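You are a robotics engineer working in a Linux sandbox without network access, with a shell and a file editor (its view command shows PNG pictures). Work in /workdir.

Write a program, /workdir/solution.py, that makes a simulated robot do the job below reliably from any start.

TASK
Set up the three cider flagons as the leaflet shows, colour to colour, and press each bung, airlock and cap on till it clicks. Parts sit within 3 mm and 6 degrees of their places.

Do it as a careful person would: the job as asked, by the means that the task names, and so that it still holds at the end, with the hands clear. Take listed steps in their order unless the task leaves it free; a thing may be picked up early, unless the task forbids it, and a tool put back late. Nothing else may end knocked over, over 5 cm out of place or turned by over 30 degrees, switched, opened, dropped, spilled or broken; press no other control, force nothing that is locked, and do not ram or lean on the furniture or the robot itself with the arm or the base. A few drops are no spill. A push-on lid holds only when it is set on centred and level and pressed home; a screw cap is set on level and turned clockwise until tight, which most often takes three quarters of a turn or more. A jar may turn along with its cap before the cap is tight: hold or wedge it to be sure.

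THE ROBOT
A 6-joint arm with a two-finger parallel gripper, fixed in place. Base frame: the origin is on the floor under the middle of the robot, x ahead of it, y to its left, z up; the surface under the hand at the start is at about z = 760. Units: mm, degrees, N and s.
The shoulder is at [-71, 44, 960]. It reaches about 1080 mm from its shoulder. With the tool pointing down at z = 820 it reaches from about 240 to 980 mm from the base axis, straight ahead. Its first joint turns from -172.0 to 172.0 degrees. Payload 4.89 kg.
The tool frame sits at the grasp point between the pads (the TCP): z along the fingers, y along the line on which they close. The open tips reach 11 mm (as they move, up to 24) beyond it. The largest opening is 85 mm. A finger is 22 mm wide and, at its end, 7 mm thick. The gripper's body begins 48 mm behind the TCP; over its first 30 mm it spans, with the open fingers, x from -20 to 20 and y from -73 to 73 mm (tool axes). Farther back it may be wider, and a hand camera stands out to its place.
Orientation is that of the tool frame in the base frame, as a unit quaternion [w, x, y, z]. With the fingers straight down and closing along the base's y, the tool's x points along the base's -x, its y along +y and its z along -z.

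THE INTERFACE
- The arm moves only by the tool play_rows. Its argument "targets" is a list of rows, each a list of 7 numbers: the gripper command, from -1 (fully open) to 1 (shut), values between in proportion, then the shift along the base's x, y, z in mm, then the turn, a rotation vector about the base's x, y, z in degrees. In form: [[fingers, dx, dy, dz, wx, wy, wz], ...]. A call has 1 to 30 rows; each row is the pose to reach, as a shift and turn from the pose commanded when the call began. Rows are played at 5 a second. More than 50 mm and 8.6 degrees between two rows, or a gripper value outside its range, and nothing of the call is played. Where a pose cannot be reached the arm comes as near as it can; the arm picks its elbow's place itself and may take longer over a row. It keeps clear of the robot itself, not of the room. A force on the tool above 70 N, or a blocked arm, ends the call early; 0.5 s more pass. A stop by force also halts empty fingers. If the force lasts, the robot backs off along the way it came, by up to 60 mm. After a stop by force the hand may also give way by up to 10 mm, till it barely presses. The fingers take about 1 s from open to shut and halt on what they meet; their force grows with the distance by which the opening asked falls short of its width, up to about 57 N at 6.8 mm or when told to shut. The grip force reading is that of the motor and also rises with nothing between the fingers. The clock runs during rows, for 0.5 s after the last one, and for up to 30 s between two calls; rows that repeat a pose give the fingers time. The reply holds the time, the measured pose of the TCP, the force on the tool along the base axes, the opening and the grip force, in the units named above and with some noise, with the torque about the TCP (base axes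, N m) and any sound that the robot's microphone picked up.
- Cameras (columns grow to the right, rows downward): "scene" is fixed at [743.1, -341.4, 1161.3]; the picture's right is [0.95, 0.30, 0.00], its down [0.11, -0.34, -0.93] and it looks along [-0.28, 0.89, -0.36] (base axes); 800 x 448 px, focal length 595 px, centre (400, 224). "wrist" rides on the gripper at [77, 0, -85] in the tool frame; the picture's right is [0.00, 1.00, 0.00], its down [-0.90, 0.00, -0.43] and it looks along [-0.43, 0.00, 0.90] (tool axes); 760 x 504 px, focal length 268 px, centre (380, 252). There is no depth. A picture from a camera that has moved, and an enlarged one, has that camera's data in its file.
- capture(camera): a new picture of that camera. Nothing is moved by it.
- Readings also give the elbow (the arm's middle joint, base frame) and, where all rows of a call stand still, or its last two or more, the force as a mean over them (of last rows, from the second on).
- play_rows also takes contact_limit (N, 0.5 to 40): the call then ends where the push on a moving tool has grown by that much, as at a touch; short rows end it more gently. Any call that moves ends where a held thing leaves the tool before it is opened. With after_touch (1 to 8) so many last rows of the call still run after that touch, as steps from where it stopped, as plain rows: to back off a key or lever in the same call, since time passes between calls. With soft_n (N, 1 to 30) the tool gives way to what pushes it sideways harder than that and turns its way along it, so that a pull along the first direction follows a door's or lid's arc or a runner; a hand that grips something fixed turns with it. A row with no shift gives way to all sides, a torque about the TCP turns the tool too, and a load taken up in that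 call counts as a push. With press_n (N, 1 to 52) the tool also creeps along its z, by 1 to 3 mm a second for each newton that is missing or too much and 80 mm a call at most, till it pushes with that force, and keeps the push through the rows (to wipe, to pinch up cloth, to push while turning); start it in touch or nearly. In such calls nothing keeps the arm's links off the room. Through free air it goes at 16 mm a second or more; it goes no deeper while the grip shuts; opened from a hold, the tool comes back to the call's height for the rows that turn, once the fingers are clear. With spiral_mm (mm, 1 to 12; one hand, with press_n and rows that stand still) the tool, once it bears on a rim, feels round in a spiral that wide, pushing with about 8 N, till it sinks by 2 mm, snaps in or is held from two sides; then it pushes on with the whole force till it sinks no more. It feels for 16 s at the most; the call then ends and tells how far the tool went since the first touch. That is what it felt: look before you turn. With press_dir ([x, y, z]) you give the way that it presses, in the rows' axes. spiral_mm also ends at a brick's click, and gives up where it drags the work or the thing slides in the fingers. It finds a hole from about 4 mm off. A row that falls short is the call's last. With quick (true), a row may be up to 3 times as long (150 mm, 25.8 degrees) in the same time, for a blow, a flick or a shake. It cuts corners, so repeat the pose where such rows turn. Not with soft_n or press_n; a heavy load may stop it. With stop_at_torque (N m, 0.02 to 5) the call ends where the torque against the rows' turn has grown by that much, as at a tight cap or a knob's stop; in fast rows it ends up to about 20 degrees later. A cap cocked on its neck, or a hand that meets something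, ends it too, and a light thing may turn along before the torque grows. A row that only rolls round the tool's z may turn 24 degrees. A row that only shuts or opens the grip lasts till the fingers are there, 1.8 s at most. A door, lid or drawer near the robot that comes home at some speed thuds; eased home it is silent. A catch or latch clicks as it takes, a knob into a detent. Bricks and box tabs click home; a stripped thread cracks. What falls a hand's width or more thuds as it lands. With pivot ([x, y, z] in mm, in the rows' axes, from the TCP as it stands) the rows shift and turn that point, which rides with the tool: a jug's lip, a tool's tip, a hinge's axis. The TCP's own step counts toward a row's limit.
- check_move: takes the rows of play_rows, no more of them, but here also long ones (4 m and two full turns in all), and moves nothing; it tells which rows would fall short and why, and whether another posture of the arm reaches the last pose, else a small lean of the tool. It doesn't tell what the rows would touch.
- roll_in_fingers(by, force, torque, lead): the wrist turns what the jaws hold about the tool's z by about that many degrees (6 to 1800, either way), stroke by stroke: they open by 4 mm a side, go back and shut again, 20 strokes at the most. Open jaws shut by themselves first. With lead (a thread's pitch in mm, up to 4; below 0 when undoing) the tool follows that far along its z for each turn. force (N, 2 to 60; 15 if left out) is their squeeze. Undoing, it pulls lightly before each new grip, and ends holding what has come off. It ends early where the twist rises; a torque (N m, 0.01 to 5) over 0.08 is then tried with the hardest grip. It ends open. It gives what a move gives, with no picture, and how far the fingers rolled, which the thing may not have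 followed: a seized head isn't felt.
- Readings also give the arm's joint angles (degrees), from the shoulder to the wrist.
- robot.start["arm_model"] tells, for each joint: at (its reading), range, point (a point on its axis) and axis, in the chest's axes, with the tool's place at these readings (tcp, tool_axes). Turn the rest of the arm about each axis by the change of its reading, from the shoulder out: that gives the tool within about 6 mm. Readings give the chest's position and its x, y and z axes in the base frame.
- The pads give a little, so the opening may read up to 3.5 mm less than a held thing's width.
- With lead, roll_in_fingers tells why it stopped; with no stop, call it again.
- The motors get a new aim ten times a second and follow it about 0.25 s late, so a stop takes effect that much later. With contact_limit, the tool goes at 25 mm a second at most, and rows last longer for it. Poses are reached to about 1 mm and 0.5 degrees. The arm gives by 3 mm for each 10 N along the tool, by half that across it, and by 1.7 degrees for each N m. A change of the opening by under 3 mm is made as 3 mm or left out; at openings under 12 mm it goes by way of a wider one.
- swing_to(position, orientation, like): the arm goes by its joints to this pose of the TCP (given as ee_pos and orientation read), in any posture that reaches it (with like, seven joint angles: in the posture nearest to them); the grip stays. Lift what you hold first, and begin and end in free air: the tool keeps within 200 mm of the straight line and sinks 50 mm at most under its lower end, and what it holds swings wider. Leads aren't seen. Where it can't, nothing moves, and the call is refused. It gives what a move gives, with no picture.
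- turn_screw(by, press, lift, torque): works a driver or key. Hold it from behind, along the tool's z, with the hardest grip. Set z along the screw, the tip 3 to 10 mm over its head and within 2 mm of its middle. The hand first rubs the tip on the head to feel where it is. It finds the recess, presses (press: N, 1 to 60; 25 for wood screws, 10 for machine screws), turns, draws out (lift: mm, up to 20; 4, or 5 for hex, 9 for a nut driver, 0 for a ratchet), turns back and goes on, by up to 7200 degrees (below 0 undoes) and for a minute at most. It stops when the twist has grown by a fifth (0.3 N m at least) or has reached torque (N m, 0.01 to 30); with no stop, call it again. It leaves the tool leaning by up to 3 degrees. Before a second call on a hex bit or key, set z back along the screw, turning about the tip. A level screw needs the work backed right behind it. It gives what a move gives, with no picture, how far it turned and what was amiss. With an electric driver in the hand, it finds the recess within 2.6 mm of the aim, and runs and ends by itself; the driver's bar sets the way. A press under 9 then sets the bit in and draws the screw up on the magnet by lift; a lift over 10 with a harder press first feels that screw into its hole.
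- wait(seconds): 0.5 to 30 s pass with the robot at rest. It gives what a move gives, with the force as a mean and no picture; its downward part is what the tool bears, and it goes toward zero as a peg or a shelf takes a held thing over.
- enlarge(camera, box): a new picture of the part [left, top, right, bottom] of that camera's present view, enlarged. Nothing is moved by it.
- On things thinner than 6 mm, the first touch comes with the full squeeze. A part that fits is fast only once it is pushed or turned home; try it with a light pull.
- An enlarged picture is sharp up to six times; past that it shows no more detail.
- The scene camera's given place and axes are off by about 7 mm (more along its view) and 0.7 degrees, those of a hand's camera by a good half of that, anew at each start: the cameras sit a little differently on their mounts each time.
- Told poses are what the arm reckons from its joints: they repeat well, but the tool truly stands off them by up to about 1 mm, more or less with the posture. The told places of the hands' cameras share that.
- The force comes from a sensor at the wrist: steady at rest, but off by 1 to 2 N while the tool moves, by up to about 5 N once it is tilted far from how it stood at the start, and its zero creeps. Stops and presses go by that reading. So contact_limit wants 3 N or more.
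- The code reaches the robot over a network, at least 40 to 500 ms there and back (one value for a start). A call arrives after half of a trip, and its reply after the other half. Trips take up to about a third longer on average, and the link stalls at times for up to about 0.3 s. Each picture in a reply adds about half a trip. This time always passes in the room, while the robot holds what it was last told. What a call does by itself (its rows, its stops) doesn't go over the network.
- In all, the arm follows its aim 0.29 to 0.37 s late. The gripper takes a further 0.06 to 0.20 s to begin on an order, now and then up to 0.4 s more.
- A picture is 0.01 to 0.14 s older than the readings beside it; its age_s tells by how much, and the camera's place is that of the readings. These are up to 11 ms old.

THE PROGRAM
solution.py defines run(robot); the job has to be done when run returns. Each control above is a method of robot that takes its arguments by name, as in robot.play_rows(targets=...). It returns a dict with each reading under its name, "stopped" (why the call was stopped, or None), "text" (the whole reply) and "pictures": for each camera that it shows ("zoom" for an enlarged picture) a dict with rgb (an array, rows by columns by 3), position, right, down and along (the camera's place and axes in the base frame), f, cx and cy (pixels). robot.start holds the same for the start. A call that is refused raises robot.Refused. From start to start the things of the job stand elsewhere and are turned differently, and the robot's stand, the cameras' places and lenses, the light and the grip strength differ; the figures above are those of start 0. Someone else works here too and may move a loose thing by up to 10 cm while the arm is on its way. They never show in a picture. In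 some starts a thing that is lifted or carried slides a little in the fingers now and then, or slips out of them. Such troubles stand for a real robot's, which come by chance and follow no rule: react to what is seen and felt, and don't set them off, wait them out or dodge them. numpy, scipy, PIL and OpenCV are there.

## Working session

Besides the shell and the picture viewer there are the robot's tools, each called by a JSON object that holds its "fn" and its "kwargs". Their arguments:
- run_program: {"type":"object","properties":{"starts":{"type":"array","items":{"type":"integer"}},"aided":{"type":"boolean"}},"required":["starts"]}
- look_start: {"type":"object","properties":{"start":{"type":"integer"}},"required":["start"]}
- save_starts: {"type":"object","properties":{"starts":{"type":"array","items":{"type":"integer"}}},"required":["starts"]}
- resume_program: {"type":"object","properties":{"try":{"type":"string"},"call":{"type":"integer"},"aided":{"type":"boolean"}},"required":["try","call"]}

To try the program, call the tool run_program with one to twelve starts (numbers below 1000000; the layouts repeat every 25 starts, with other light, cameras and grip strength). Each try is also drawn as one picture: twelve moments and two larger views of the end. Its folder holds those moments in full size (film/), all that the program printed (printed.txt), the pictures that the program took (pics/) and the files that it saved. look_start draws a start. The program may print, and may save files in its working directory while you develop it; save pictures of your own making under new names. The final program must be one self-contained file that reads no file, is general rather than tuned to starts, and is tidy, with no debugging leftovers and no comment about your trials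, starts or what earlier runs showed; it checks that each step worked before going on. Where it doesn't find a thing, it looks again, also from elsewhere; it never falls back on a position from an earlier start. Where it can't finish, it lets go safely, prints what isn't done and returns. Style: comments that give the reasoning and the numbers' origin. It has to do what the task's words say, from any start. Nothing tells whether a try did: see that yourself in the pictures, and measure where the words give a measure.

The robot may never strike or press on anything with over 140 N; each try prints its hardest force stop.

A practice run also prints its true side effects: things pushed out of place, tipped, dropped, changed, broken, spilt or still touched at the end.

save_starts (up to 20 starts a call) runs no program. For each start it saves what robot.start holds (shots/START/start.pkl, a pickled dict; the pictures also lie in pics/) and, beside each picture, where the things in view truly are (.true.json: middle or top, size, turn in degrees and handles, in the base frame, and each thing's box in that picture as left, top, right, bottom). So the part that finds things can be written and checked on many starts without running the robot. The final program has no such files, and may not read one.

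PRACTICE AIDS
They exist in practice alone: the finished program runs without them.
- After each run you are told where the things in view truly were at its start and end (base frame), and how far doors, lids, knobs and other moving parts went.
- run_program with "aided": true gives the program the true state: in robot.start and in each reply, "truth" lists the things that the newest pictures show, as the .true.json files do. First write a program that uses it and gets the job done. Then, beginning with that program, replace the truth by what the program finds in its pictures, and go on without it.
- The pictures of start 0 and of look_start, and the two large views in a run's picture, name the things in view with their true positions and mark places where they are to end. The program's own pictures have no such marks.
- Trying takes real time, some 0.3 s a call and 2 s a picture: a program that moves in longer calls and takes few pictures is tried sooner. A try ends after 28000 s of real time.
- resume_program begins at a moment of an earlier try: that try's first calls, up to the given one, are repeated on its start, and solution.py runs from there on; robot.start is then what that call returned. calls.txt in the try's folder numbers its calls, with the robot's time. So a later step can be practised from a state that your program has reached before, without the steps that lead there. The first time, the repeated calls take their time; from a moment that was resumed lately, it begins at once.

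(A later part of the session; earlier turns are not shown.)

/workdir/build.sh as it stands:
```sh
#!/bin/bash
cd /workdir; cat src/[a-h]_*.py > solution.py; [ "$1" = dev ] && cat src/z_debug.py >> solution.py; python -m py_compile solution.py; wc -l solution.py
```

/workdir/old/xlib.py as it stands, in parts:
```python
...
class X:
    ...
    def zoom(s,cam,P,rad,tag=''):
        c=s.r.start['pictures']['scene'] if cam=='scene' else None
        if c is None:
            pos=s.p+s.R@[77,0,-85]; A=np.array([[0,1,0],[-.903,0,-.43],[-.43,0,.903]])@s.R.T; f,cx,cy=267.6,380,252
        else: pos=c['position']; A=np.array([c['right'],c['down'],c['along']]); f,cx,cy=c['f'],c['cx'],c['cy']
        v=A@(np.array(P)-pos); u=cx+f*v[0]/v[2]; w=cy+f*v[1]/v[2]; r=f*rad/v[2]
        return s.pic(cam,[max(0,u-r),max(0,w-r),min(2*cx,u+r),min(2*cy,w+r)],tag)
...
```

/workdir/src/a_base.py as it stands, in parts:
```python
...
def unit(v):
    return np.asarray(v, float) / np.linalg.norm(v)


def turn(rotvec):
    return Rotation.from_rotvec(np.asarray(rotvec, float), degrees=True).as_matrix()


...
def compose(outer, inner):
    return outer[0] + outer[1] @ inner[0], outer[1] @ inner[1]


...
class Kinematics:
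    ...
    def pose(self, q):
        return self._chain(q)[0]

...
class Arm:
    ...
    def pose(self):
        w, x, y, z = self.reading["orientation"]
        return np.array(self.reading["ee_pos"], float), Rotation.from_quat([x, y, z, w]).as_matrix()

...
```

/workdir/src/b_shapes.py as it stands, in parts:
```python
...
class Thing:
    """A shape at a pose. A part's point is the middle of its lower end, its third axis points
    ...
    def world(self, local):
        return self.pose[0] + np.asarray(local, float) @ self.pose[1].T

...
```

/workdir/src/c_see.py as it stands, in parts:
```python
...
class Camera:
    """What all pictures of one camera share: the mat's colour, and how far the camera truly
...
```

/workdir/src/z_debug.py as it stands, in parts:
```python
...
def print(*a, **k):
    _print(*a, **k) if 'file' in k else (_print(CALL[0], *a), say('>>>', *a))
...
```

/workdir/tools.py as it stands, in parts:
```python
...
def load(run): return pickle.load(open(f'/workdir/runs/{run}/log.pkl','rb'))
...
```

{"fn": "run_program", "kwargs": {"starts": [117,104,100,102,106,110,112,114,116,118,121,123]}}

```text
start 117: the program ran to its end; ended at 1980 s after 905 calls; force stops 0; side effects: none; picture: runs/038_start117/film.png
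truly, at the start (base frame, mm): stoneware flagon middle [271.0, -728.0, 807.0], turned 54.0 degrees; stoneware flagon middle [149.0, -596.0, 807.0], turned 31.0 degrees; stoneware flagon middle [408.0, -882.0, 807.0], turned -120.0 degrees; bung middle [411.0, -407.0, 753.0], turned 77.0 degrees; airlock middle [337.0, -470.0, 757.0], turned -132.0 degrees; dust cap middle [649.0, -753.0, 746.0], turned 4.0 degrees; bung middle [563.0, -630.0, 753.0], turned 85.0 degrees; airlock middle [427.0, -541.0, 762.0], turned 115.0 degrees; dust cap middle [492.0, -787.0, 746.0], turned 76.0 degrees; bung middle [689.0, -550.0, 753.0], turned 148.0 degrees; airlock middle [615.0, -312.0, 756.0], turned -72.0 degrees; dust cap middle [353.0, -795.0, 746.0], turned -148.0 degrees; curd middle [684.0, -179.0, 769.0], turned 45.0 degrees; cider flagons leaflet middle [285.0, -335.0, 873.0], turned 45.0 degrees; cheese pressing frame leaflet middle [725.0, 105.0, 873.0], turned 45.0 degrees; curd slate middle [713.0, -209.0, 744.0], turned 45.0 degrees
truly, at the end (base frame, mm): stoneware flagon middle [353.0, -627.0, 813.0], turned 47.0 degrees; stoneware flagon middle [429.0, -550.0, 813.0], turned 47.0 degrees; stoneware flagon middle [505.0, -473.0, 813.0], turned 46.0 degrees; bung middle [353.0, -627.0, 881.0], turned 47.0 degrees; airlock middle [353.0, -627.0, 907.0], turned 72.0 degrees; dust cap middle [353.0, -627.0, 940.0], turned 79.0 degrees; bung middle [429.0, -550.0, 881.0], turned 48.0 degrees; airlock middle [429.0, -550.0, 907.0], turned -62.0 degrees; dust cap middle [429.0, -550.0, 940.0], turned 58.0 degrees; bung middle [505.0, -473.0, 881.0], turned -43.0 degrees; airlock middle [505.0, -473.0, 907.0], turned 17.0 degrees; dust cap middle [505.0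, -473.0, 940.0], turned 62.0 degrees; airlock stand middle [578.0, -387.0, 755.0], turned 45.0 degrees; cheese mould middle [759.0, -361.0, 771.0], turned 45.0 degrees
truly, parts that move: left balance pan turns from -10 (shut) to 10 (open) degrees: 0 at the start, 0 to 0 on the way, 0 at the end; balance beam turns from 0 (shut) to 8 (open) degrees: -0 at the start, -0 to -0 on the way, -0 at the end
Trying again: stopped in row 14: the held thing left the tool; the commanded pose is now the measured one
All three flagons are set up.

start 104: the program ran to its end; ended at 1896 s after 812 calls; force stops 0; side effects: none; picture: runs/038_start104/film.png
truly, at the start (base frame, mm): stoneware flagon middle [473.0, 612.0, 807.0], turned 13.0 degrees; stoneware flagon middle [575.0, 745.0, 807.0], turned 122.0 degrees; stoneware flagon middle [338.0, 369.0, 807.0], turned -20.0 degrees; bung middle [680.0, 264.0, 753.0], turned 126.0 degrees; airlock middle [901.0, 339.0, 756.0], turned 70.0 degrees; dust cap middle [469.0, 319.0, 746.0], turned -93.0 degrees; bung middle [723.0, 569.0, 753.0], turned -164.0 degrees; airlock middle [569.0, 349.0, 756.0], turned -120.0 degrees; dust cap middle [711.0, 184.0, 746.0], turned 177.0 degrees; bung middle [466.0, 482.0, 753.0], turned -148.0 degrees; airlock middle [598.0, 174.0, 756.0], turned 16.0 degrees; dust cap middle [808.0, 490.0, 746.0], turned 146.0 degrees; apple middle [169.0, 623.0, 791.0], turned -145.0 degrees; quince middle [258.0, 704.0, 801.0], turned 44.0 degrees; apple middle [106.0, 559.0, 792.0], turned 130.0 degrees; apple middle [41.0, 496.0, 793.0], turned -153.0 degrees
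truly, at the end (base frame, mm): stoneware flagon middle [575.0, 567.0, 813.0], turned -45.0 degrees; stoneware flagon middle [654.0, 490.0, 813.0], turned -44.0 degrees; stoneware flagon middle [730.0, 415.0, 813.0], turned -44.0 degrees; bung middle [575.0, 567.0, 881.0], turned -135.0 degrees; airlock middle [575.0, 567.0, 907.0], turned 165.0 degrees; dust cap middle [575.0, 567.0, 940.0], turned 57.0 degrees; bung middle [654.0, 490.0, 881.0], turned 46.0 degrees; airlock middle [654.0, 490.0, 907.0], turned -119.0 degrees; dust cap middle [654.0, 490.0, 940.0], turned 147.0 degrees; bung middle [730.0, 415.0, 881.0], turned -132.0 degrees; airlock middle [730.0, 415.0, 907.0], turned -42.0 degrees; dust cap middle [730.0, 415.0, 940.0], turned -8.0 degrees
truly, parts that move: left balance pan turns from -10 (shut) to 10 (open) degrees: 0 at the start, 0 to 0 on the way, 0 at the end
Trying again: the blue airlock does not find its way in
Trying again: the blue cap is no longer where it was seen
All three flagons are set up.

start 100: the program ran to its end; ended at 1769 s after 868 calls; force stops 1, the hardest at 70 N; side effects: none; picture: runs/038_start100/film.png
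truly, at the start (base frame, mm): stoneware flagon middle [368.0, 611.0, 807.0], turned -30.0 degrees; stoneware flagon middle [467.0, 716.0, 807.0], turned -61.0 degrees; stoneware flagon middle [387.0, 336.0, 807.0], turned 125.0 degrees; bung middle [563.0, 226.0, 753.0], turned -35.0 degrees; airlock middle [482.0, 212.0, 756.0], turned -30.0 degrees; dust cap middle [496.0, 302.0, 746.0], turned 50.0 degrees; bung middle [553.0, 659.0, 753.0], turned -140.0 degrees; airlock middle [537.0, 443.0, 782.0], turned -22.0 degrees; dust cap middle [642.0, 195.0, 746.0], turned -136.0 degrees; bung middle [619.0, 617.0, 753.0], turned -109.0 degrees; airlock middle [598.0, 583.0, 756.0], turned 46.0 degrees; dust cap middle [413.0, 472.0, 746.0], turned -5.0 degrees; quince middle [187.0, 704.0, 801.0], turned 44.0 degrees; apple middle [98.0, 623.0, 791.0], turned -145.0 degrees; apple middle [35.0, 559.0, 792.0], turned 130.0 degrees; apple middle [-30.0, 496.0, 793.0], turned -153.0 degrees
truly, at the end (base frame, mm): stoneware flagon middle [506.0, 568.0, 813.0], turned -45.0 degrees; stoneware flagon middle [581.0, 491.0, 813.0], turned -45.0 degrees; stoneware flagon middle [658.0, 415.0, 813.0], turned -45.0 degrees; bung middle [506.0, 568.0, 881.0], turned -133.0 degrees; airlock middle [506.0, 568.0, 907.0], turned 120.0 degrees; dust cap middle [506.0, 568.0, 940.0], turned 122.0 degrees; bung middle [581.0, 491.0, 881.0], turned 138.0 degrees; airlock middle [581.0, 491.0, 907.0], turned -129.0 degrees; dust cap middle [581.0, 491.0, 940.0], turned 14.0 degrees; bung middle [658.0, 415.0, 881.0], turned -136.0 degrees; airlock middle [658.0, 415.0, 907.0], turned -99.0 degrees; dust cap middle [658.0, 415.0, 940.0], turned -5.0 degrees; airlock stand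 middle [744.0, 342.0, 755.0], turned -45.0 degrees
truly, parts that move: left balance pan turns from -10 (shut) to 10 (open) degrees: 0 at the start, 0 to 0 on the way, 0 at the end; balance beam turns from 0 (shut) to 8 (open) degrees: -0 at the start, -0 to -0 on the way, -0 at the end; right balance pan turns from -10 (shut) to 10 (open) degrees: 0 at the start, 0 to 0 on the way, 0 at the end
Trying again: the red flagon is no longer where it was seen
Trying again: stopped in row 7: the held thing left the tool; the commanded pose is now the measured one
Trying again: stopped in row 11: the held thing left the tool; the commanded pose is now the measured one
Trying again: stopped in row 17: the held thing left the tool; the commanded pose is now the measured one
Trying again: no grasp brings the red cap to its place
All three flagons are set up.

start 102: the program ran to its end; ended at 1516 s after 773 calls; force stops 0; side effects: none; picture: runs/038_start102/film.png
truly, at the start (base frame, mm): stoneware flagon middle [524.0, 638.0, 807.0], turned 62.0 degrees; stoneware flagon middle [714.0, 808.0, 807.0], turned -156.0 degrees; stoneware flagon middle [475.0, 449.0, 807.0], turned -102.0 degrees; bung middle [667.0, 454.0, 753.0], turned 77.0 degrees; airlock middle [707.0, 590.0, 764.0], turned 128.0 degrees; dust cap middle [739.0, 160.0, 746.0], turned -77.0 degrees; bung middle [414.0, 518.0, 753.0], turned -53.0 degrees; airlock middle [829.0, 623.0, 756.0], turned 121.0 degrees; dust cap middle [648.0, 374.0, 746.0], turned -24.0 degrees; bung middle [703.0, 289.0, 753.0], turned 137.0 degrees; airlock middle [826.0, 330.0, 757.0], turned -134.0 degrees; dust cap middle [622.0, 500.0, 746.0], turned -163.0 degrees
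truly, at the end (base frame, mm): stoneware flagon middle [683.0, 601.0, 813.0], turned -46.0 degrees; stoneware flagon middle [758.0, 526.0, 813.0], turned -44.0 degrees; stoneware flagon middle [834.0, 449.0, 813.0], turned -46.0 degrees; bung middle [683.0, 601.0, 881.0], turned -133.0 degrees; airlock middle [683.0, 601.0, 907.0], turned -49.0 degrees; dust cap middle [683.0, 601.0, 940.0], turned 73.0 degrees; bung middle [758.0, 526.0, 881.0], turned -45.0 degrees; airlock middle [758.0, 526.0, 907.0], turned -171.0 degrees; dust cap middle [758.0, 526.0, 940.0], turned 126.0 degrees; bung middle [834.0, 449.0, 881.0], turned -43.0 degrees; airlock middle [834.0, 449.0, 907.0], turned -128.0 degrees; dust cap middle [834.0, 449.0, 940.0], turned -178.0 degrees; airlock stand middle [921.0, 377.0, 755.0], turned -45.0 degrees
truly, parts that move: balance beam turns from 0 (shut) to 8 (open) degrees: -0 at the start, -0 to -0 on the way, -0 at the end; left balance pan turns from -10 (shut) to 10 (open) degrees: 0 at the start, 0 to 0 on the way, 0 at the end
All three flagons are set up.

start 106: the program ran to its end; ended at 1570 s after 782 calls; force stops 0; side effects: none; picture: runs/038_start106/film.png
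truly, at the start (base frame, mm): stoneware flagon middle [475.0, 668.0, 807.0], turned 94.0 degrees; stoneware flagon middle [644.0, 816.0, 807.0], turned 80.0 degrees; stoneware flagon middle [329.0, 485.0, 807.0], turned 92.0 degrees; bung middle [712.0, 588.0, 753.0], turned -12.0 degrees; airlock middle [857.0, 273.0, 756.0], turned 52.0 degrees; dust cap middle [549.0, 331.0, 746.0], turned -26.0 degrees; bung middle [584.0, 227.0, 753.0], turned -55.0 degrees; airlock middle [631.0, 492.0, 763.0], turned -64.0 degrees; dust cap middle [678.0, 276.0, 746.0], turned -130.0 degrees; bung middle [467.0, 417.0, 753.0], turned 56.0 degrees; airlock middle [837.0, 446.0, 756.0], turned 35.0 degrees; dust cap middle [675.0, 127.0, 746.0], turned 79.0 degrees; airlock stand middle [815.0, 342.0, 755.0], turned -45.0 degrees; cheese mould middle [841.0, 160.0, 771.0], turned -45.0 degrees
truly, at the end (base frame, mm): stoneware flagon middle [576.0, 566.0, 813.0], turned -45.0 degrees; stoneware flagon middle [654.0, 490.0, 813.0], turned -44.0 degrees; stoneware flagon middle [729.0, 413.0, 813.0], turned -47.0 degrees; bung middle [576.0, 566.0, 881.0], turned -134.0 degrees; airlock middle [576.0, 566.0, 907.0], turned -154.0 degrees; dust cap middle [576.0, 566.0, 940.0], turned 124.0 degrees; bung middle [654.0, 490.0, 881.0], turned 46.0 degrees; airlock middle [654.0, 490.0, 907.0], turned -34.0 degrees; dust cap middle [654.0, 490.0, 940.0], turned -10.0 degrees; bung middle [729.0, 413.0, 881.0], turned -137.0 degrees; airlock middle [729.0, 413.0, 907.0], turned -36.0 degrees; dust cap middle [729.0, 413.0, 940.0], turned 109.0 degrees
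truly, parts that move: balance beam turns from 0 (shut) to 8 (open) degrees: -0 at the start, -0 to -0 on the way, -0 at the end; left balance pan turns from -10 (shut) to 10 (open) degrees: 0 at the start, 0 to 0 on the way, 0 at the end
Trying again: stopped in row 4: the held thing left the tool; the commanded pose is now the measured one
All three flagons are set up.

start 110: the program ran to its end; ended at 1660 s after 789 calls; force stops 0; side effects: none; picture: runs/038_start110/film.png
truly, at the start (base frame, mm): stoneware flagon middle [491.0, 675.0, 807.0], turned -34.0 degrees; stoneware flagon middle [604.0, 771.0, 807.0], turned -116.0 degrees; stoneware flagon middle [399.0, 581.0, 807.0], turned 106.0 degrees; bung middle [618.0, 370.0, 753.0], turned 170.0 degrees; airlock middle [555.0, 296.0, 756.0], turned 115.0 degrees; dust cap middle [843.0, 520.0, 746.0], turned -56.0 degrees; bung middle [774.0, 588.0, 753.0], turned -99.0 degrees; airlock middle [922.0, 320.0, 756.0], turned 169.0 degrees; dust cap middle [687.0, 325.0, 746.0], turned 159.0 degrees; bung middle [444.0, 453.0, 753.0], turned -104.0 degrees; airlock middle [762.0, 455.0, 762.0], turned 48.0 degrees; dust cap middle [785.0, 262.0, 746.0], turned -16.0 degrees; apple middle [77.0, 532.0, 793.0], turned -153.0 degrees; apple middle [141.0, 594.0, 792.0], turned 130.0 degrees; apple middle [204.0, 659.0, 791.0], turned -145.0 degrees; right balance pan middle [88.0, 795.0, 877.0], turned to 0.0 degrees (shut -10.0, open 10.0)
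truly, at the end (base frame, mm): stoneware flagon middle [611.0, 602.0, 813.0], turned -43.0 degrees; stoneware flagon middle [688.0, 527.0, 813.0], turned -45.0 degrees; stoneware flagon middle [764.0, 448.0, 813.0], turned -44.0 degrees; bung middle [611.0, 602.0, 881.0], turned 47.0 degrees; airlock middle [611.0, 602.0, 907.0], turned -45.0 degrees; dust cap middle [611.0, 602.0, 940.0], turned -71.0 degrees; bung middle [688.0, 527.0, 881.0], turned -136.0 degrees; airlock middle [688.0, 527.0, 907.0], turned 179.0 degrees; dust cap middle [688.0, 527.0, 940.0], turned 69.0 degrees; bung middle [764.0, 448.0, 881.0], turned -46.0 degrees; airlock middle [764.0, 448.0, 907.0], turned -141.0 degrees; dust cap middle [764.0, 448.0, 940.0], turned 118.0 degrees; airlock stand middle [851.0, 377.0, 755.0], turned -45.0 degrees
truly, parts that move: right balance pan turns from -10 (shut) to 10 (open) degrees: 0 at the start, 0 to 0 on the way, 0 at the end; left balance pan turns from -10 (shut) to 10 (open) degrees: 0 at the start, 0 to 0 on the way, 0 at the end
Trying again: the blue flagon is no longer where it was seen
All three flagons are set up.

start 112: the program ran to its end; ended at 1692 s after 800 calls; force stops 0; side effects: none; picture: runs/038_start112/film.png
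truly, at the start (base frame, mm): stoneware flagon middle [425.0, 677.0, 807.0], turned 81.0 degrees; stoneware flagon middle [557.0, 792.0, 807.0], turned 26.0 degrees; stoneware flagon middle [327.0, 537.0, 807.0], turned -12.0 degrees; bung middle [471.0, 522.0, 753.0], turned 87.0 degrees; airlock middle [558.0, 403.0, 756.0], turned 162.0 degrees; dust cap middle [755.0, 276.0, 746.0], turned 94.0 degrees; bung middle [500.0, 444.0, 753.0], turned 10.0 degrees; airlock middle [633.0, 699.0, 756.0], turned 147.0 degrees; dust cap middle [634.0, 258.0, 746.0], turned 145.0 degrees; bung middle [448.0, 351.0, 753.0], turned 98.0 degrees; airlock middle [892.0, 344.0, 756.0], turned -168.0 degrees; dust cap middle [705.0, 336.0, 746.0], turned -75.0 degrees; cheese mould middle [841.0, 231.0, 771.0], turned -45.0 degrees; cheese mould middle [884.0, 139.0, 771.0], turned -45.0 degrees
truly, at the end (base frame, mm): stoneware flagon middle [575.0, 638.0, 813.0], turned -47.0 degrees; stoneware flagon middle [653.0, 562.0, 813.0], turned -43.0 degrees; stoneware flagon middle [729.0, 486.0, 813.0], turned -43.0 degrees; bung middle [575.0, 638.0, 881.0], turned 45.0 degrees; airlock middle [575.0, 638.0, 907.0], turned -50.0 degrees; dust cap middle [575.0, 638.0, 940.0], turned -12.0 degrees; bung middle [653.0, 562.0, 881.0], turned -44.0 degrees; airlock middle [653.0, 562.0, 907.0], turned -54.0 degrees; dust cap middle [653.0, 562.0, 940.0], turned -65.0 degrees; bung middle [729.0, 486.0, 881.0], turned 47.0 degrees; airlock middle [729.0, 486.0, 907.0], turned -71.0 degrees; dust cap middle [729.0, 486.0, 940.0], turned -151.0 degrees
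truly, parts that move: left balance pan turns from -10 (shut) to 10 (open) degrees: 0 at the start, 0 to 0 on the way, 0 at the end; right balance pan turns from -10 (shut) to 10 (open) degrees: 0 at the start, 0 to 0 on the way, 0 at the end
Trying again: the blue flagon is no longer where it was seen
All three flagons are set up.

start 114: the simulator could not run this start; take another

start 116: the program ran to its end; ended at 1853 s after 823 calls; force stops 0; side effects: none; picture: runs/038_start116/film.png
truly, at the start (base frame, mm): stoneware flagon middle [628.0, 612.0, 807.0], turned -169.0 degrees; stoneware flagon middle [636.0, 497.0, 807.0], turned 169.0 degrees; stoneware flagon middle [621.0, 776.0, 807.0], turned 149.0 degrees; bung middle [535.0, 500.0, 753.0], turned -169.0 degrees; airlock middle [109.0, 692.0, 757.0], turned 162.0 degrees; dust cap middle [461.0, 833.0, 746.0], turned -164.0 degrees; bung middle [232.0, 712.0, 753.0], turned -127.0 degrees; airlock middle [283.0, 593.0, 762.0], turned -90.0 degrees; dust cap middle [230.0, 916.0, 746.0], turned 167.0 degrees; bung middle [336.0, 491.0, 753.0], turned 26.0 degrees; airlock middle [246.0, 789.0, 756.0], turned 55.0 degrees; dust cap middle [323.0, 767.0, 746.0], turned 10.0 degrees; curd middle [-57.0, 594.0, 769.0], turned 180.0 degrees; cheese mould middle [18.0, 692.0, 771.0], turned 180.0 degrees; curd middle [-57.0, 510.0, 769.0], turned 180.0 degrees; curd slate middle [-57.0, 552.0, 744.0], turned 180.0 degrees
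truly, at the end (base frame, mm): stoneware flagon middle [494.0, 593.0, 813.0], turned -179.0 degrees; stoneware flagon middle [384.0, 592.0, 813.0], turned -179.0 degrees; stoneware flagon middle [277.0, 592.0, 813.0], turned -178.0 degrees; bung middle [494.0, 593.0, 881.0], turned 4.0 degrees; airlock middle [494.0, 593.0, 907.0], turned -24.0 degrees; dust cap middle [494.0, 593.0, 940.0], turned 151.0 degrees; bung middle [384.0, 592.0, 881.0], turned 91.0 degrees; airlock middle [384.0, 592.0, 907.0], turned 144.0 degrees; dust cap middle [384.0, 592.0, 940.0], turned 167.0 degrees; bung middle [277.0, 592.0, 881.0], turned -177.0 degrees; airlock middle [277.0, 592.0, 907.0], turned 134.0 degrees; dust cap middle [277.0, 592.0, 940.0], turned 10.0 degrees; cider flagons leaflet middle [333.0, 347.0, 873.0], turned -179.0 degrees; airlock stand middle [142.0, 595.0, 755.0], turned -177.0 degrees
truly, parts that move: left balance pan turns from -10 (shut) to 10 (open) degrees: 0 at the start, 0 to 0 on the way, 0 at the end
All three flagons are set up.

start 118: the program ran to its end; ended at 1473 s after 733 calls; force stops 0; side effects: none; picture: runs/038_start118/film.png
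truly, at the start (base frame, mm): stoneware flagon middle [403.0, 661.0, 807.0], turned -32.0 degrees; stoneware flagon middle [494.0, 790.0, 807.0], turned 93.0 degrees; stoneware flagon middle [350.0, 510.0, 807.0], turned 97.0 degrees; bung middle [506.0, 451.0, 753.0], turned 25.0 degrees; airlock middle [839.0, 292.0, 756.0], turned 17.0 degrees; dust cap middle [722.0, 589.0, 746.0], turned 150.0 degrees; bung middle [607.0, 700.0, 753.0], turned 128.0 degrees; airlock middle [778.0, 507.0, 756.0], turned -131.0 degrees; dust cap middle [515.0, 281.0, 746.0], turned -66.0 degrees; bung middle [737.0, 259.0, 753.0], turned -123.0 degrees; airlock middle [601.0, 328.0, 756.0], turned 39.0 degrees; dust cap middle [551.0, 402.0, 746.0], turned 47.0 degrees; apple middle [70.0, 594.0, 792.0], turned 130.0 degrees; apple middle [6.0, 532.0, 793.0], turned -153.0 degrees; apple middle [133.0, 659.0, 791.0], turned -145.0 degrees
truly, at the end (base frame, mm): stoneware flagon middle [540.0, 603.0, 813.0], turned -45.0 degrees; stoneware flagon middle [617.0, 526.0, 813.0], turned -45.0 degrees; stoneware flagon middle [694.0, 449.0, 813.0], turned -47.0 degrees; bung middle [540.0, 603.0, 881.0], turned -44.0 degrees; airlock middle [540.0, 603.0, 907.0], turned 164.0 degrees; dust cap middle [540.0, 603.0, 940.0], turned -60.0 degrees; bung middle [617.0, 527.0, 881.0], turned -135.0 degrees; airlock middle [617.0, 527.0, 907.0], turned -96.0 degrees; dust cap middle [617.0, 527.0, 940.0], turned 83.0 degrees; bung middle [694.0, 449.0, 881.0], turned -45.0 degrees; airlock middle [694.0, 449.0, 907.0], turned -60.0 degrees; dust cap middle [694.0, 449.0, 940.0], turned -58.0 degrees
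truly, parts that move: left balance pan turns from -10 (shut) to 10 (open) degrees: 0 at the start, 0 to 0 on the way, 0 at the end; right balance pan turns from -10 (shut) to 10 (open) degrees: 0 at the start, 0 to 0 on the way, 0 at the end
All three flagons are set up.

start 121: the program ran to its end; ended at 1466 s after 721 calls; force stops 2, the hardest at 89 N; side effects: none; picture: runs/038_start121/film.png
truly, at the start (base frame, mm): stoneware flagon middle [473.0, 739.0, 807.0], turned -38.0 degrees; stoneware flagon middle [597.0, 855.0, 807.0], turned 53.0 degrees; stoneware flagon middle [344.0, 601.0, 807.0], turned 142.0 degrees; bung middle [441.0, 580.0, 753.0], turned 174.0 degrees; airlock middle [519.0, 344.0, 756.0], turned -85.0 degrees; dust cap middle [615.0, 252.0, 746.0], turned -54.0 degrees; bung middle [597.0, 731.0, 753.0], turned -62.0 degrees; airlock middle [890.0, 518.0, 756.0], turned 87.0 degrees; dust cap middle [495.0, 432.0, 746.0], turned 42.0 degrees; bung middle [717.0, 651.0, 753.0], turned -124.0 degrees; airlock middle [900.0, 301.0, 756.0], turned -103.0 degrees; dust cap middle [617.0, 373.0, 746.0], turned -27.0 degrees; apple middle [41.0, 567.0, 793.0], turned -153.0 degrees; apple middle [105.0, 630.0, 792.0], turned 130.0 degrees; apple middle [169.0, 694.0, 791.0], turned -145.0 degrees; quince middle [258.0, 774.0, 801.0], turned 44.0 degrees
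truly, at the end (base frame, mm): stoneware flagon middle [576.0, 638.0, 813.0], turned -43.0 degrees; stoneware flagon middle [653.0, 562.0, 813.0], turned -45.0 degrees; stoneware flagon middle [729.0, 485.0, 813.0], turned -45.0 degrees; bung middle [576.0, 638.0, 881.0], turned -42.0 degrees; airlock middle [576.0, 638.0, 907.0], turned -47.0 degrees; dust cap middle [576.0, 638.0, 940.0], turned 96.0 degrees; bung middle [653.0, 562.0, 881.0], turned -132.0 degrees; airlock middle [653.0, 562.0, 907.0], turned 71.0 degrees; dust cap middle [653.0, 562.0, 940.0], turned 42.0 degrees; bung middle [729.0, 485.0, 881.0], turned 136.0 degrees; airlock middle [729.0, 485.0, 907.0], turned -105.0 degrees; dust cap middle [729.0, 485.0, 940.0], turned -86.0 degrees
truly, parts that move: left balance pan turns from -10 (shut) to 10 (open) degrees: 0 at the start, 0 to 0 on the way, 0 at the end
All three flagons are set up.

start 123: the program ran to its end; ended at 1743 s after 791 calls; force stops 0; side effects: none; picture: runs/038_start123/film.png
truly, at the start (base frame, mm): stoneware flagon middle [782.0, 271.0, 807.0], turned 96.0 degrees; stoneware flagon middle [914.0, 251.0, 807.0], turned -76.0 degrees; stoneware flagon middle [594.0, 219.0, 807.0], turned -128.0 degrees; bung middle [901.0, -17.0, 753.0], turned 30.0 degrees; airlock middle [915.0, 73.0, 756.0], turned -96.0 degrees; dust cap middle [650.0, -11.0, 746.0], turned 167.0 degrees; bung middle [690.0, 209.0, 753.0], turned -139.0 degrees; airlock middle [821.0, -87.0, 781.0], turned -37.0 degrees; dust cap middle [559.0, -22.0, 746.0], turned 34.0 degrees; bung middle [642.0, -122.0, 753.0], turned 125.0 degrees; airlock middle [795.0, -9.0, 763.0], turned -50.0 degrees; dust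 cap middle [619.0, 52.0, 746.0], turned 100.0 degrees; cheese mould middle [708.0, -382.0, 771.0], turned -90.0 degrees; airlock stand middle [818.0, -235.0, 755.0], turned -90.0 degrees; cheese mould middle [673.0, -477.0, 771.0], turned -90.0 degrees
truly, at the end (base frame, mm): stoneware flagon middle [808.0, 94.0, 813.0], turned -90.0 degrees; stoneware flagon middle [808.0, -14.0, 813.0], turned -90.0 degrees; stoneware flagon middle [809.0, -122.0, 813.0], turned -90.0 degrees; bung middle [809.0, 94.0, 881.0], turned -90.0 degrees; airlock middle [809.0, 94.0, 907.0], turned 67.0 degrees; dust cap middle [809.0, 94.0, 940.0], turned 31.0 degrees; bung middle [808.0, -14.0, 881.0], turned 90.0 degrees; airlock middle [808.0, -14.0, 907.0], turned 82.0 degrees; dust cap middle [808.0, -14.0, 940.0], turned -56.0 degrees; bung middle [809.0, -122.0, 881.0], turned 1.0 degrees; airlock middle [809.0, -122.0, 907.0], turned -99.0 degrees; dust cap middle [809.0, -122.0, 940.0], turned -5.0 degrees
truly, parts that move: right balance pan turns from -10 (shut) to 10 (open) degrees: 0 at the start, 0 to 0 on the way, 0 at the end; left balance pan turns from -10 (shut) to 10 (open) degrees: 0 at the start, 0 to 0 on the way, 0 at the end; balance beam turns from 0 (shut) to 8 (open) degrees: -0 at the start, -0 to -0 on the way, -0 at the end
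Trying again: the yellow flagon is no longer where it was seen
All three flagons are set up.
```

```bash
cd /workdir; cmp solution.py old/final_v1.py && echo same; ls runs/038_start121 runs/038_start121/film; ls -d runs/038*; df -h /workdir | tail -1
```

```text
same
runs/038_start121:
calls.txt
film
film.png
pics
printed.txt
solution.py

runs/038_start121/film:
00_0s.png
01_39s.png
02_115s.png
03_172s.png
04_243s.png
05_343s.png
06_529s.png
07_731s.png
08_955s.png
09_1120s.png
10_1314s.png
11_1466s.png
runs/038_start100
runs/038_start102
runs/038_start104
runs/038_start106
runs/038_start110
runs/038_start112
runs/038_start116
runs/038_start117
runs/038_start118
runs/038_start121
runs/038_start123
/dev/vda        252G  8.4G   73G  11% /
```

View /workdir/runs/038_start121/film.png

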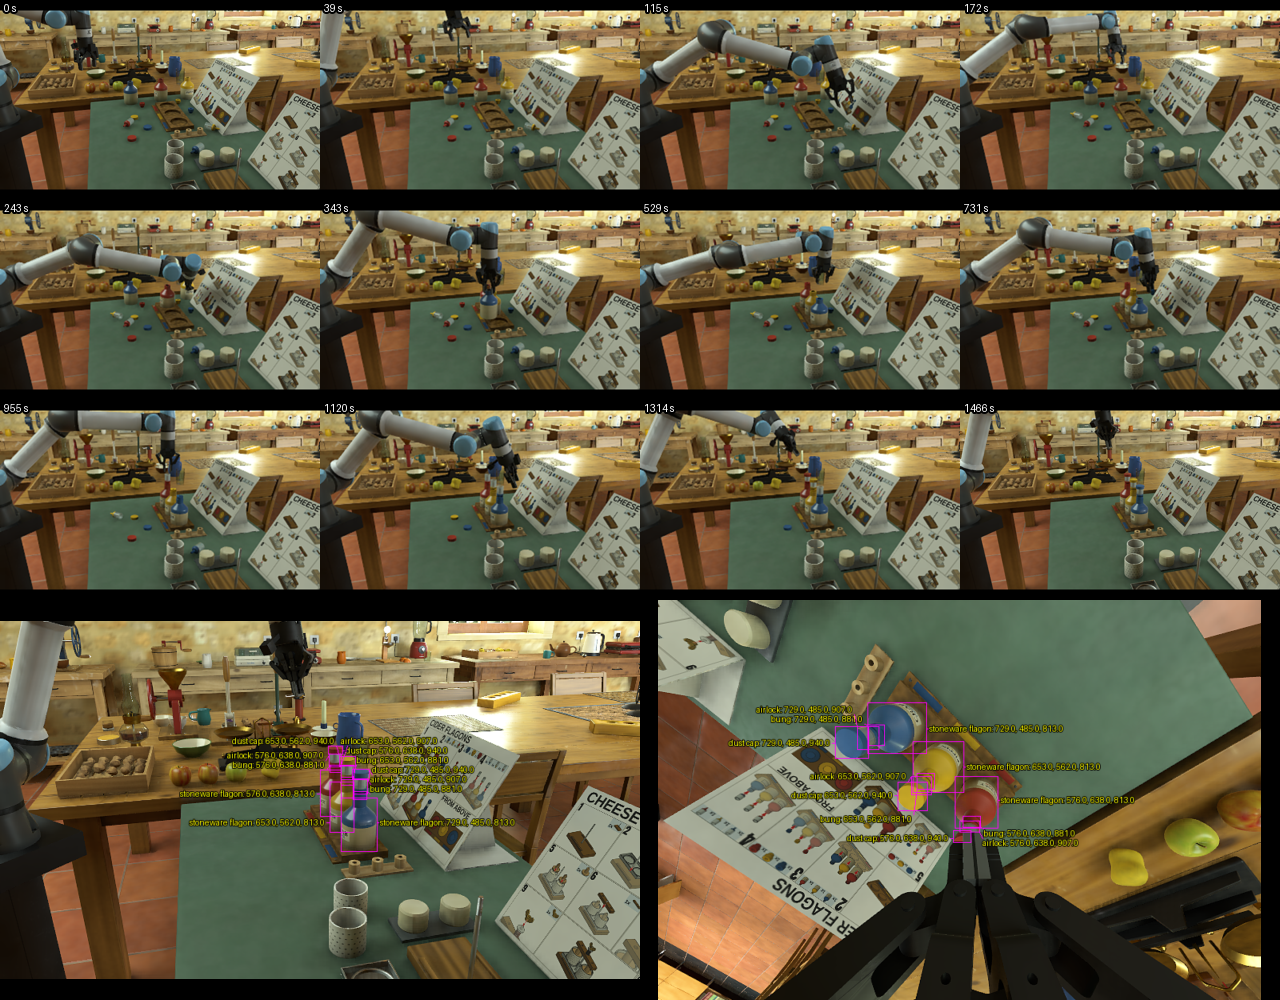

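```bash
cd /workdir; ls runs/038_start121/pics | head -20; ls runs/038_start121/pics | wc -l; python - <<'E'
import glob, cv2, numpy as np
ims=[]
for d in sorted(glob.glob('runs/038_start*')):
    f=sorted(glob.glob(d+'/pics/*zoom.png'))
    print(d,len(f))
    row=[cv2.resize(cv2.imread(x),(190,126),interpolation=cv2.INTER_AREA) for x in f[-6:]]
    im=np.hstack(row); cv2.putText(im,d[-3:],(2,16),0,0.6,(255,255,255),2); ims.append(im)
cv2.imwrite('v/ends038.png',np.vstack(ims))
E
```

```text
000_scene.json
000_scene.png
000_wrist.json
000_wrist.png
004_wrist.json
004_wrist.png
006_wrist.json
006_wrist.png
010_wrist.json
010_wrist.png
014_wrist.json
014_wrist.png
017_wrist.json
017_wrist.png
019_wrist.json
019_wrist.png
022_wrist.json
022_wrist.png
025_wrist.json
025_wrist.png
400
runs/038_start100 148
runs/038_start102 133
runs/038_start104 140
runs/038_start106 135
runs/038_start110 129
runs/038_start112 135
runs/038_start116 134
runs/038_start117 154
runs/038_start118 120
runs/038_start121 119
runs/038_start123 135
```

View /workdir/v/ends038.png

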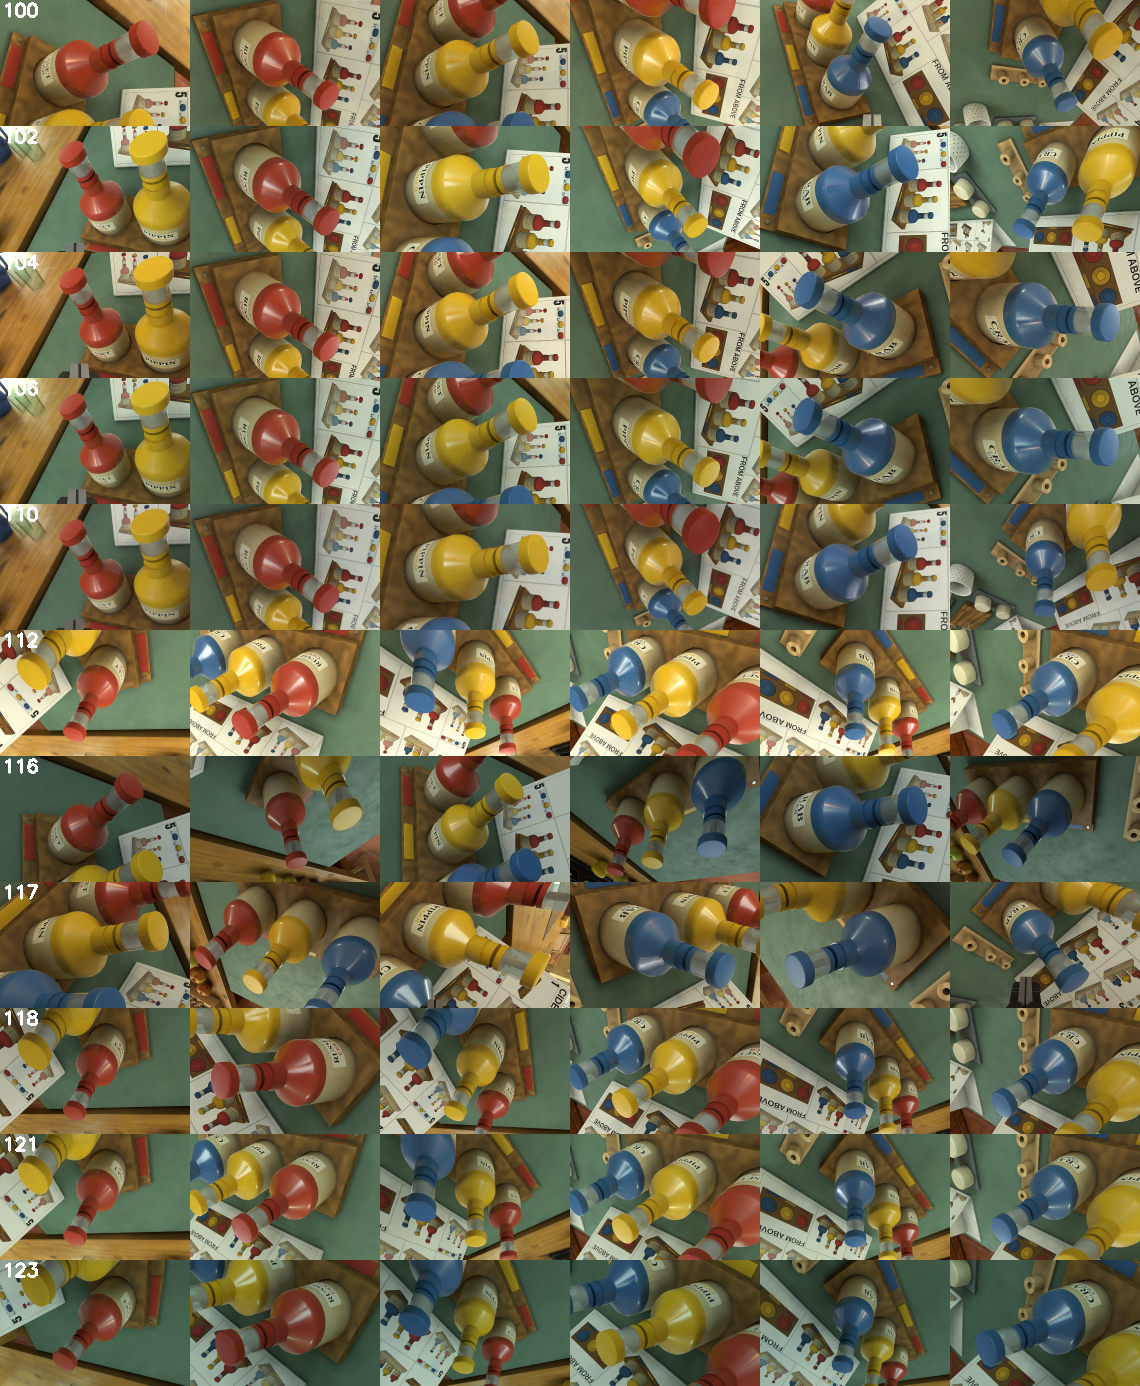

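```bash
cd /workdir; ls v | head -100 | tr '\n' ' '; ls runs | head -30 | tr '\n' ' '
```

```text
(no output)
```

```bash
cd /workdir; cat > t23.py <<'E'
from dev import *
import json
# rectify the leaflet's face from the best whole wrist pictures of a try
L=pickle.load(open('runs/034_start1/log.pkl','rb'))
best=[]
for l in L:
    lf=[t for t in l['things'] if t and t[0]=='leaflet']
    if not lf or l['zoom']: continue
    lf=Thing('leaflet',None,lf[0][2])
    cam=Camera(); cam.mount=l['mount']
    o,a=compose(l['told'],(cam.mount[:3],turn(cam.mount[3:])))
    c=lf.world([(-210,152,265),(210,152,265),(210,0,6),(-210,0,6)])
    s=(c-o)@a
    if s[:,2].min()<50: continue
    px=l['centre']+l['f']*s[:,:2]/s[:,2:]
    if px.min()<0 or px[:,0].max()>760 or px[:,1].max()>504: continue
    n=lf.pose[1]@unit([0,-259,152])
    if (o-c.mean(0))@n<0: continue
    best.append((cv2.contourArea(np.float32(px)),l['call'],px))
best.sort(key=lambda b:-b[0]); print([(int(b[0]),b[1]) for b in best[:5]])
ims=[]
for _,call,px in best[:2]:
    im=cv2.imread(f'runs/034_start1/pics/{call:03d}_wrist.png')
    ims.append(cv2.warpPerspective(im,cv2.getPerspectiveTransform(np.float32(px),np.float32([(0,0),(980,0),(980,700),(0,700)])),(980,700),flags=cv2.INTER_CUBIC))
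cv2.imwrite('v/a.png',np.vstack(ims))
E
python t23.py; ls runs/002_start1/pics runs/004_start0/pics | head -60 | tr '\n' ' '
```

```text
[(93592, 133), (88330, 403), (86228, 325), (62692, 166), (58609, 435)]
runs/002_start1/pics: 000_scene.json 000_scene.png 000_wrist.json 000_wrist.png  runs/004_start0/pics: 000_scene.json 000_scene.png 000_wrist.json 000_wrist.png 001_zoom.json 001_zoom.png 002_zoom.json 002_zoom.png 003_zoom.json 003_zoom.png 004_zoom.json 004_zoom.png 005_zoom.json 005_zoom.png 006_zoom.json 006_zoom.png 007_zoom.json 007_zoom.png 008_zoom.json 008_zoom.png 009_zoom.json 009_zoom.png [ WARN:0@0.255] global loadsave.cpp:275 findDecoder imread_('runs/034_start1/pics/133_wrist.png'): can't open/read file: check file path/integrity
Traceback (most recent call last):
  File "/workdir/t23.py", line 24, in <module>
    ims.append(cv2.warpPerspective(im,cv2.getPerspectiveTransform(np.float32(px),np.float32([(0,0),(980,0),(980,700),(0,700)])),(980,700),flags=cv2.INTER_CUBIC))
               ~~~~~~~~~~~~~~~~~~~^^^^^^^^^^^^^^^^^^^^^^^^^^^^^^^^^^^^^^^^^^^^^^^^^^^^^^^^^^^^^^^^^^^^^^^^^^^^^^^^^^^^^^^^^^^^^^^^^^^^^^^^^^^^^^^^^^^^^^^^^^^^^^
cv2.error: OpenCV(4.12.0) /io/opencv/modules/imgproc/src/imgwarp.cpp:3285: error: (-215:Assertion failed) _src.total() > 0 in function 'warpPerspective'
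```

View /workdir/v/a.png

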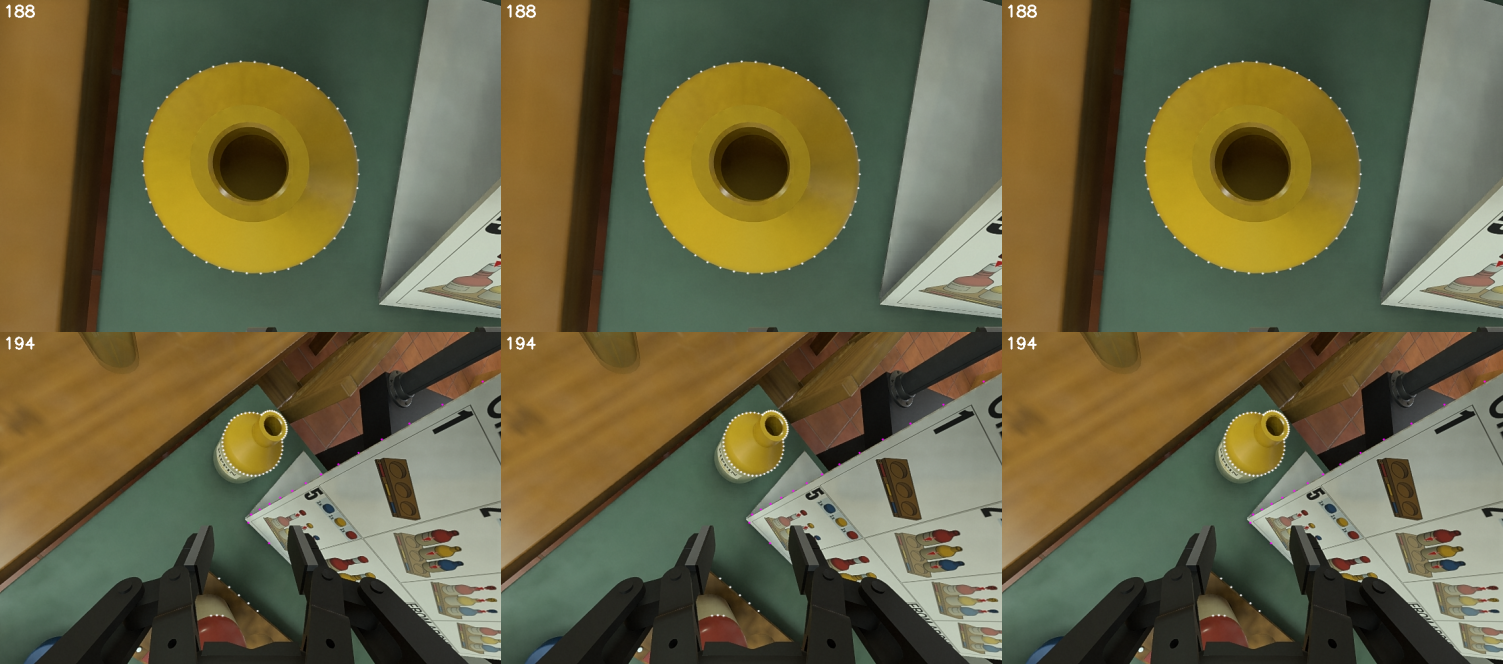

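```bash
cd /workdir; sed -i "s#for _,call,px in best\[:2\]:#import os\nfor _,call,px in [b for b in best if os.path.exists(f'runs/034_start1/pics/{b[1]:03d}_wrist.png')][:2]:#" t23.py; python t23.py; ls runs/034_start1/pics | grep -c png; ls runs/034_start1/pics | grep png | sed -n 25,45p | tr '\n' ' '; python - <<'E'
import cv2,glob,numpy as np
f=sorted(glob.glob('runs/004_start0/pics/*zoom.png'))
ims=[cv2.resize(cv2.imread(x),(500,330),interpolation=cv2.INTER_AREA) for x in f]
cv2.imwrite('v/b.png',np.vstack([np.hstack(ims[i:i+3]) for i in (0,3,6)]))
E
```

```text
[(93592, 133), (88330, 403), (86228, 325), (62692, 166), (58609, 435)]
213
077_zoom.png 084_zoom.png 089_zoom.png 096_wrist.png 097_zoom.png 100_wrist.png 101_zoom.png 104_zoom.png 108_zoom.png 115_zoom.png 117_zoom.png 127_wrist.png 128_zoom.png 131_wrist.png 132_zoom.png 135_wrist.png 136_zoom.png 138_wrist.png 139_zoom.png 142_zoom.png 146_zoom.png 
```

View /workdir/v/a.png

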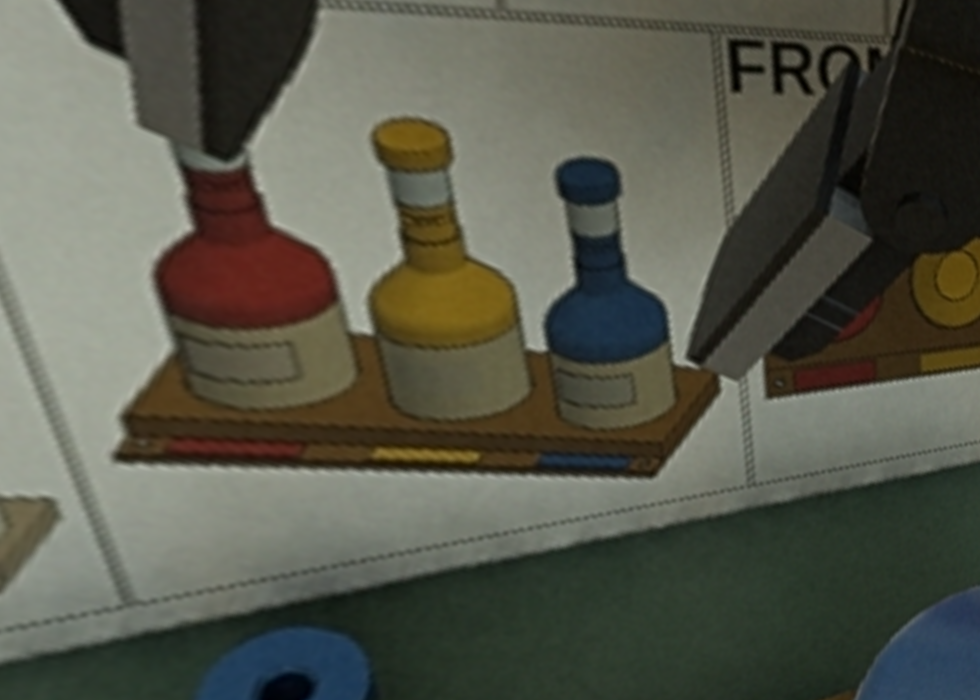

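```bash
cd /workdir; ./build.sh dev
```

```text
2283 solution.py
```

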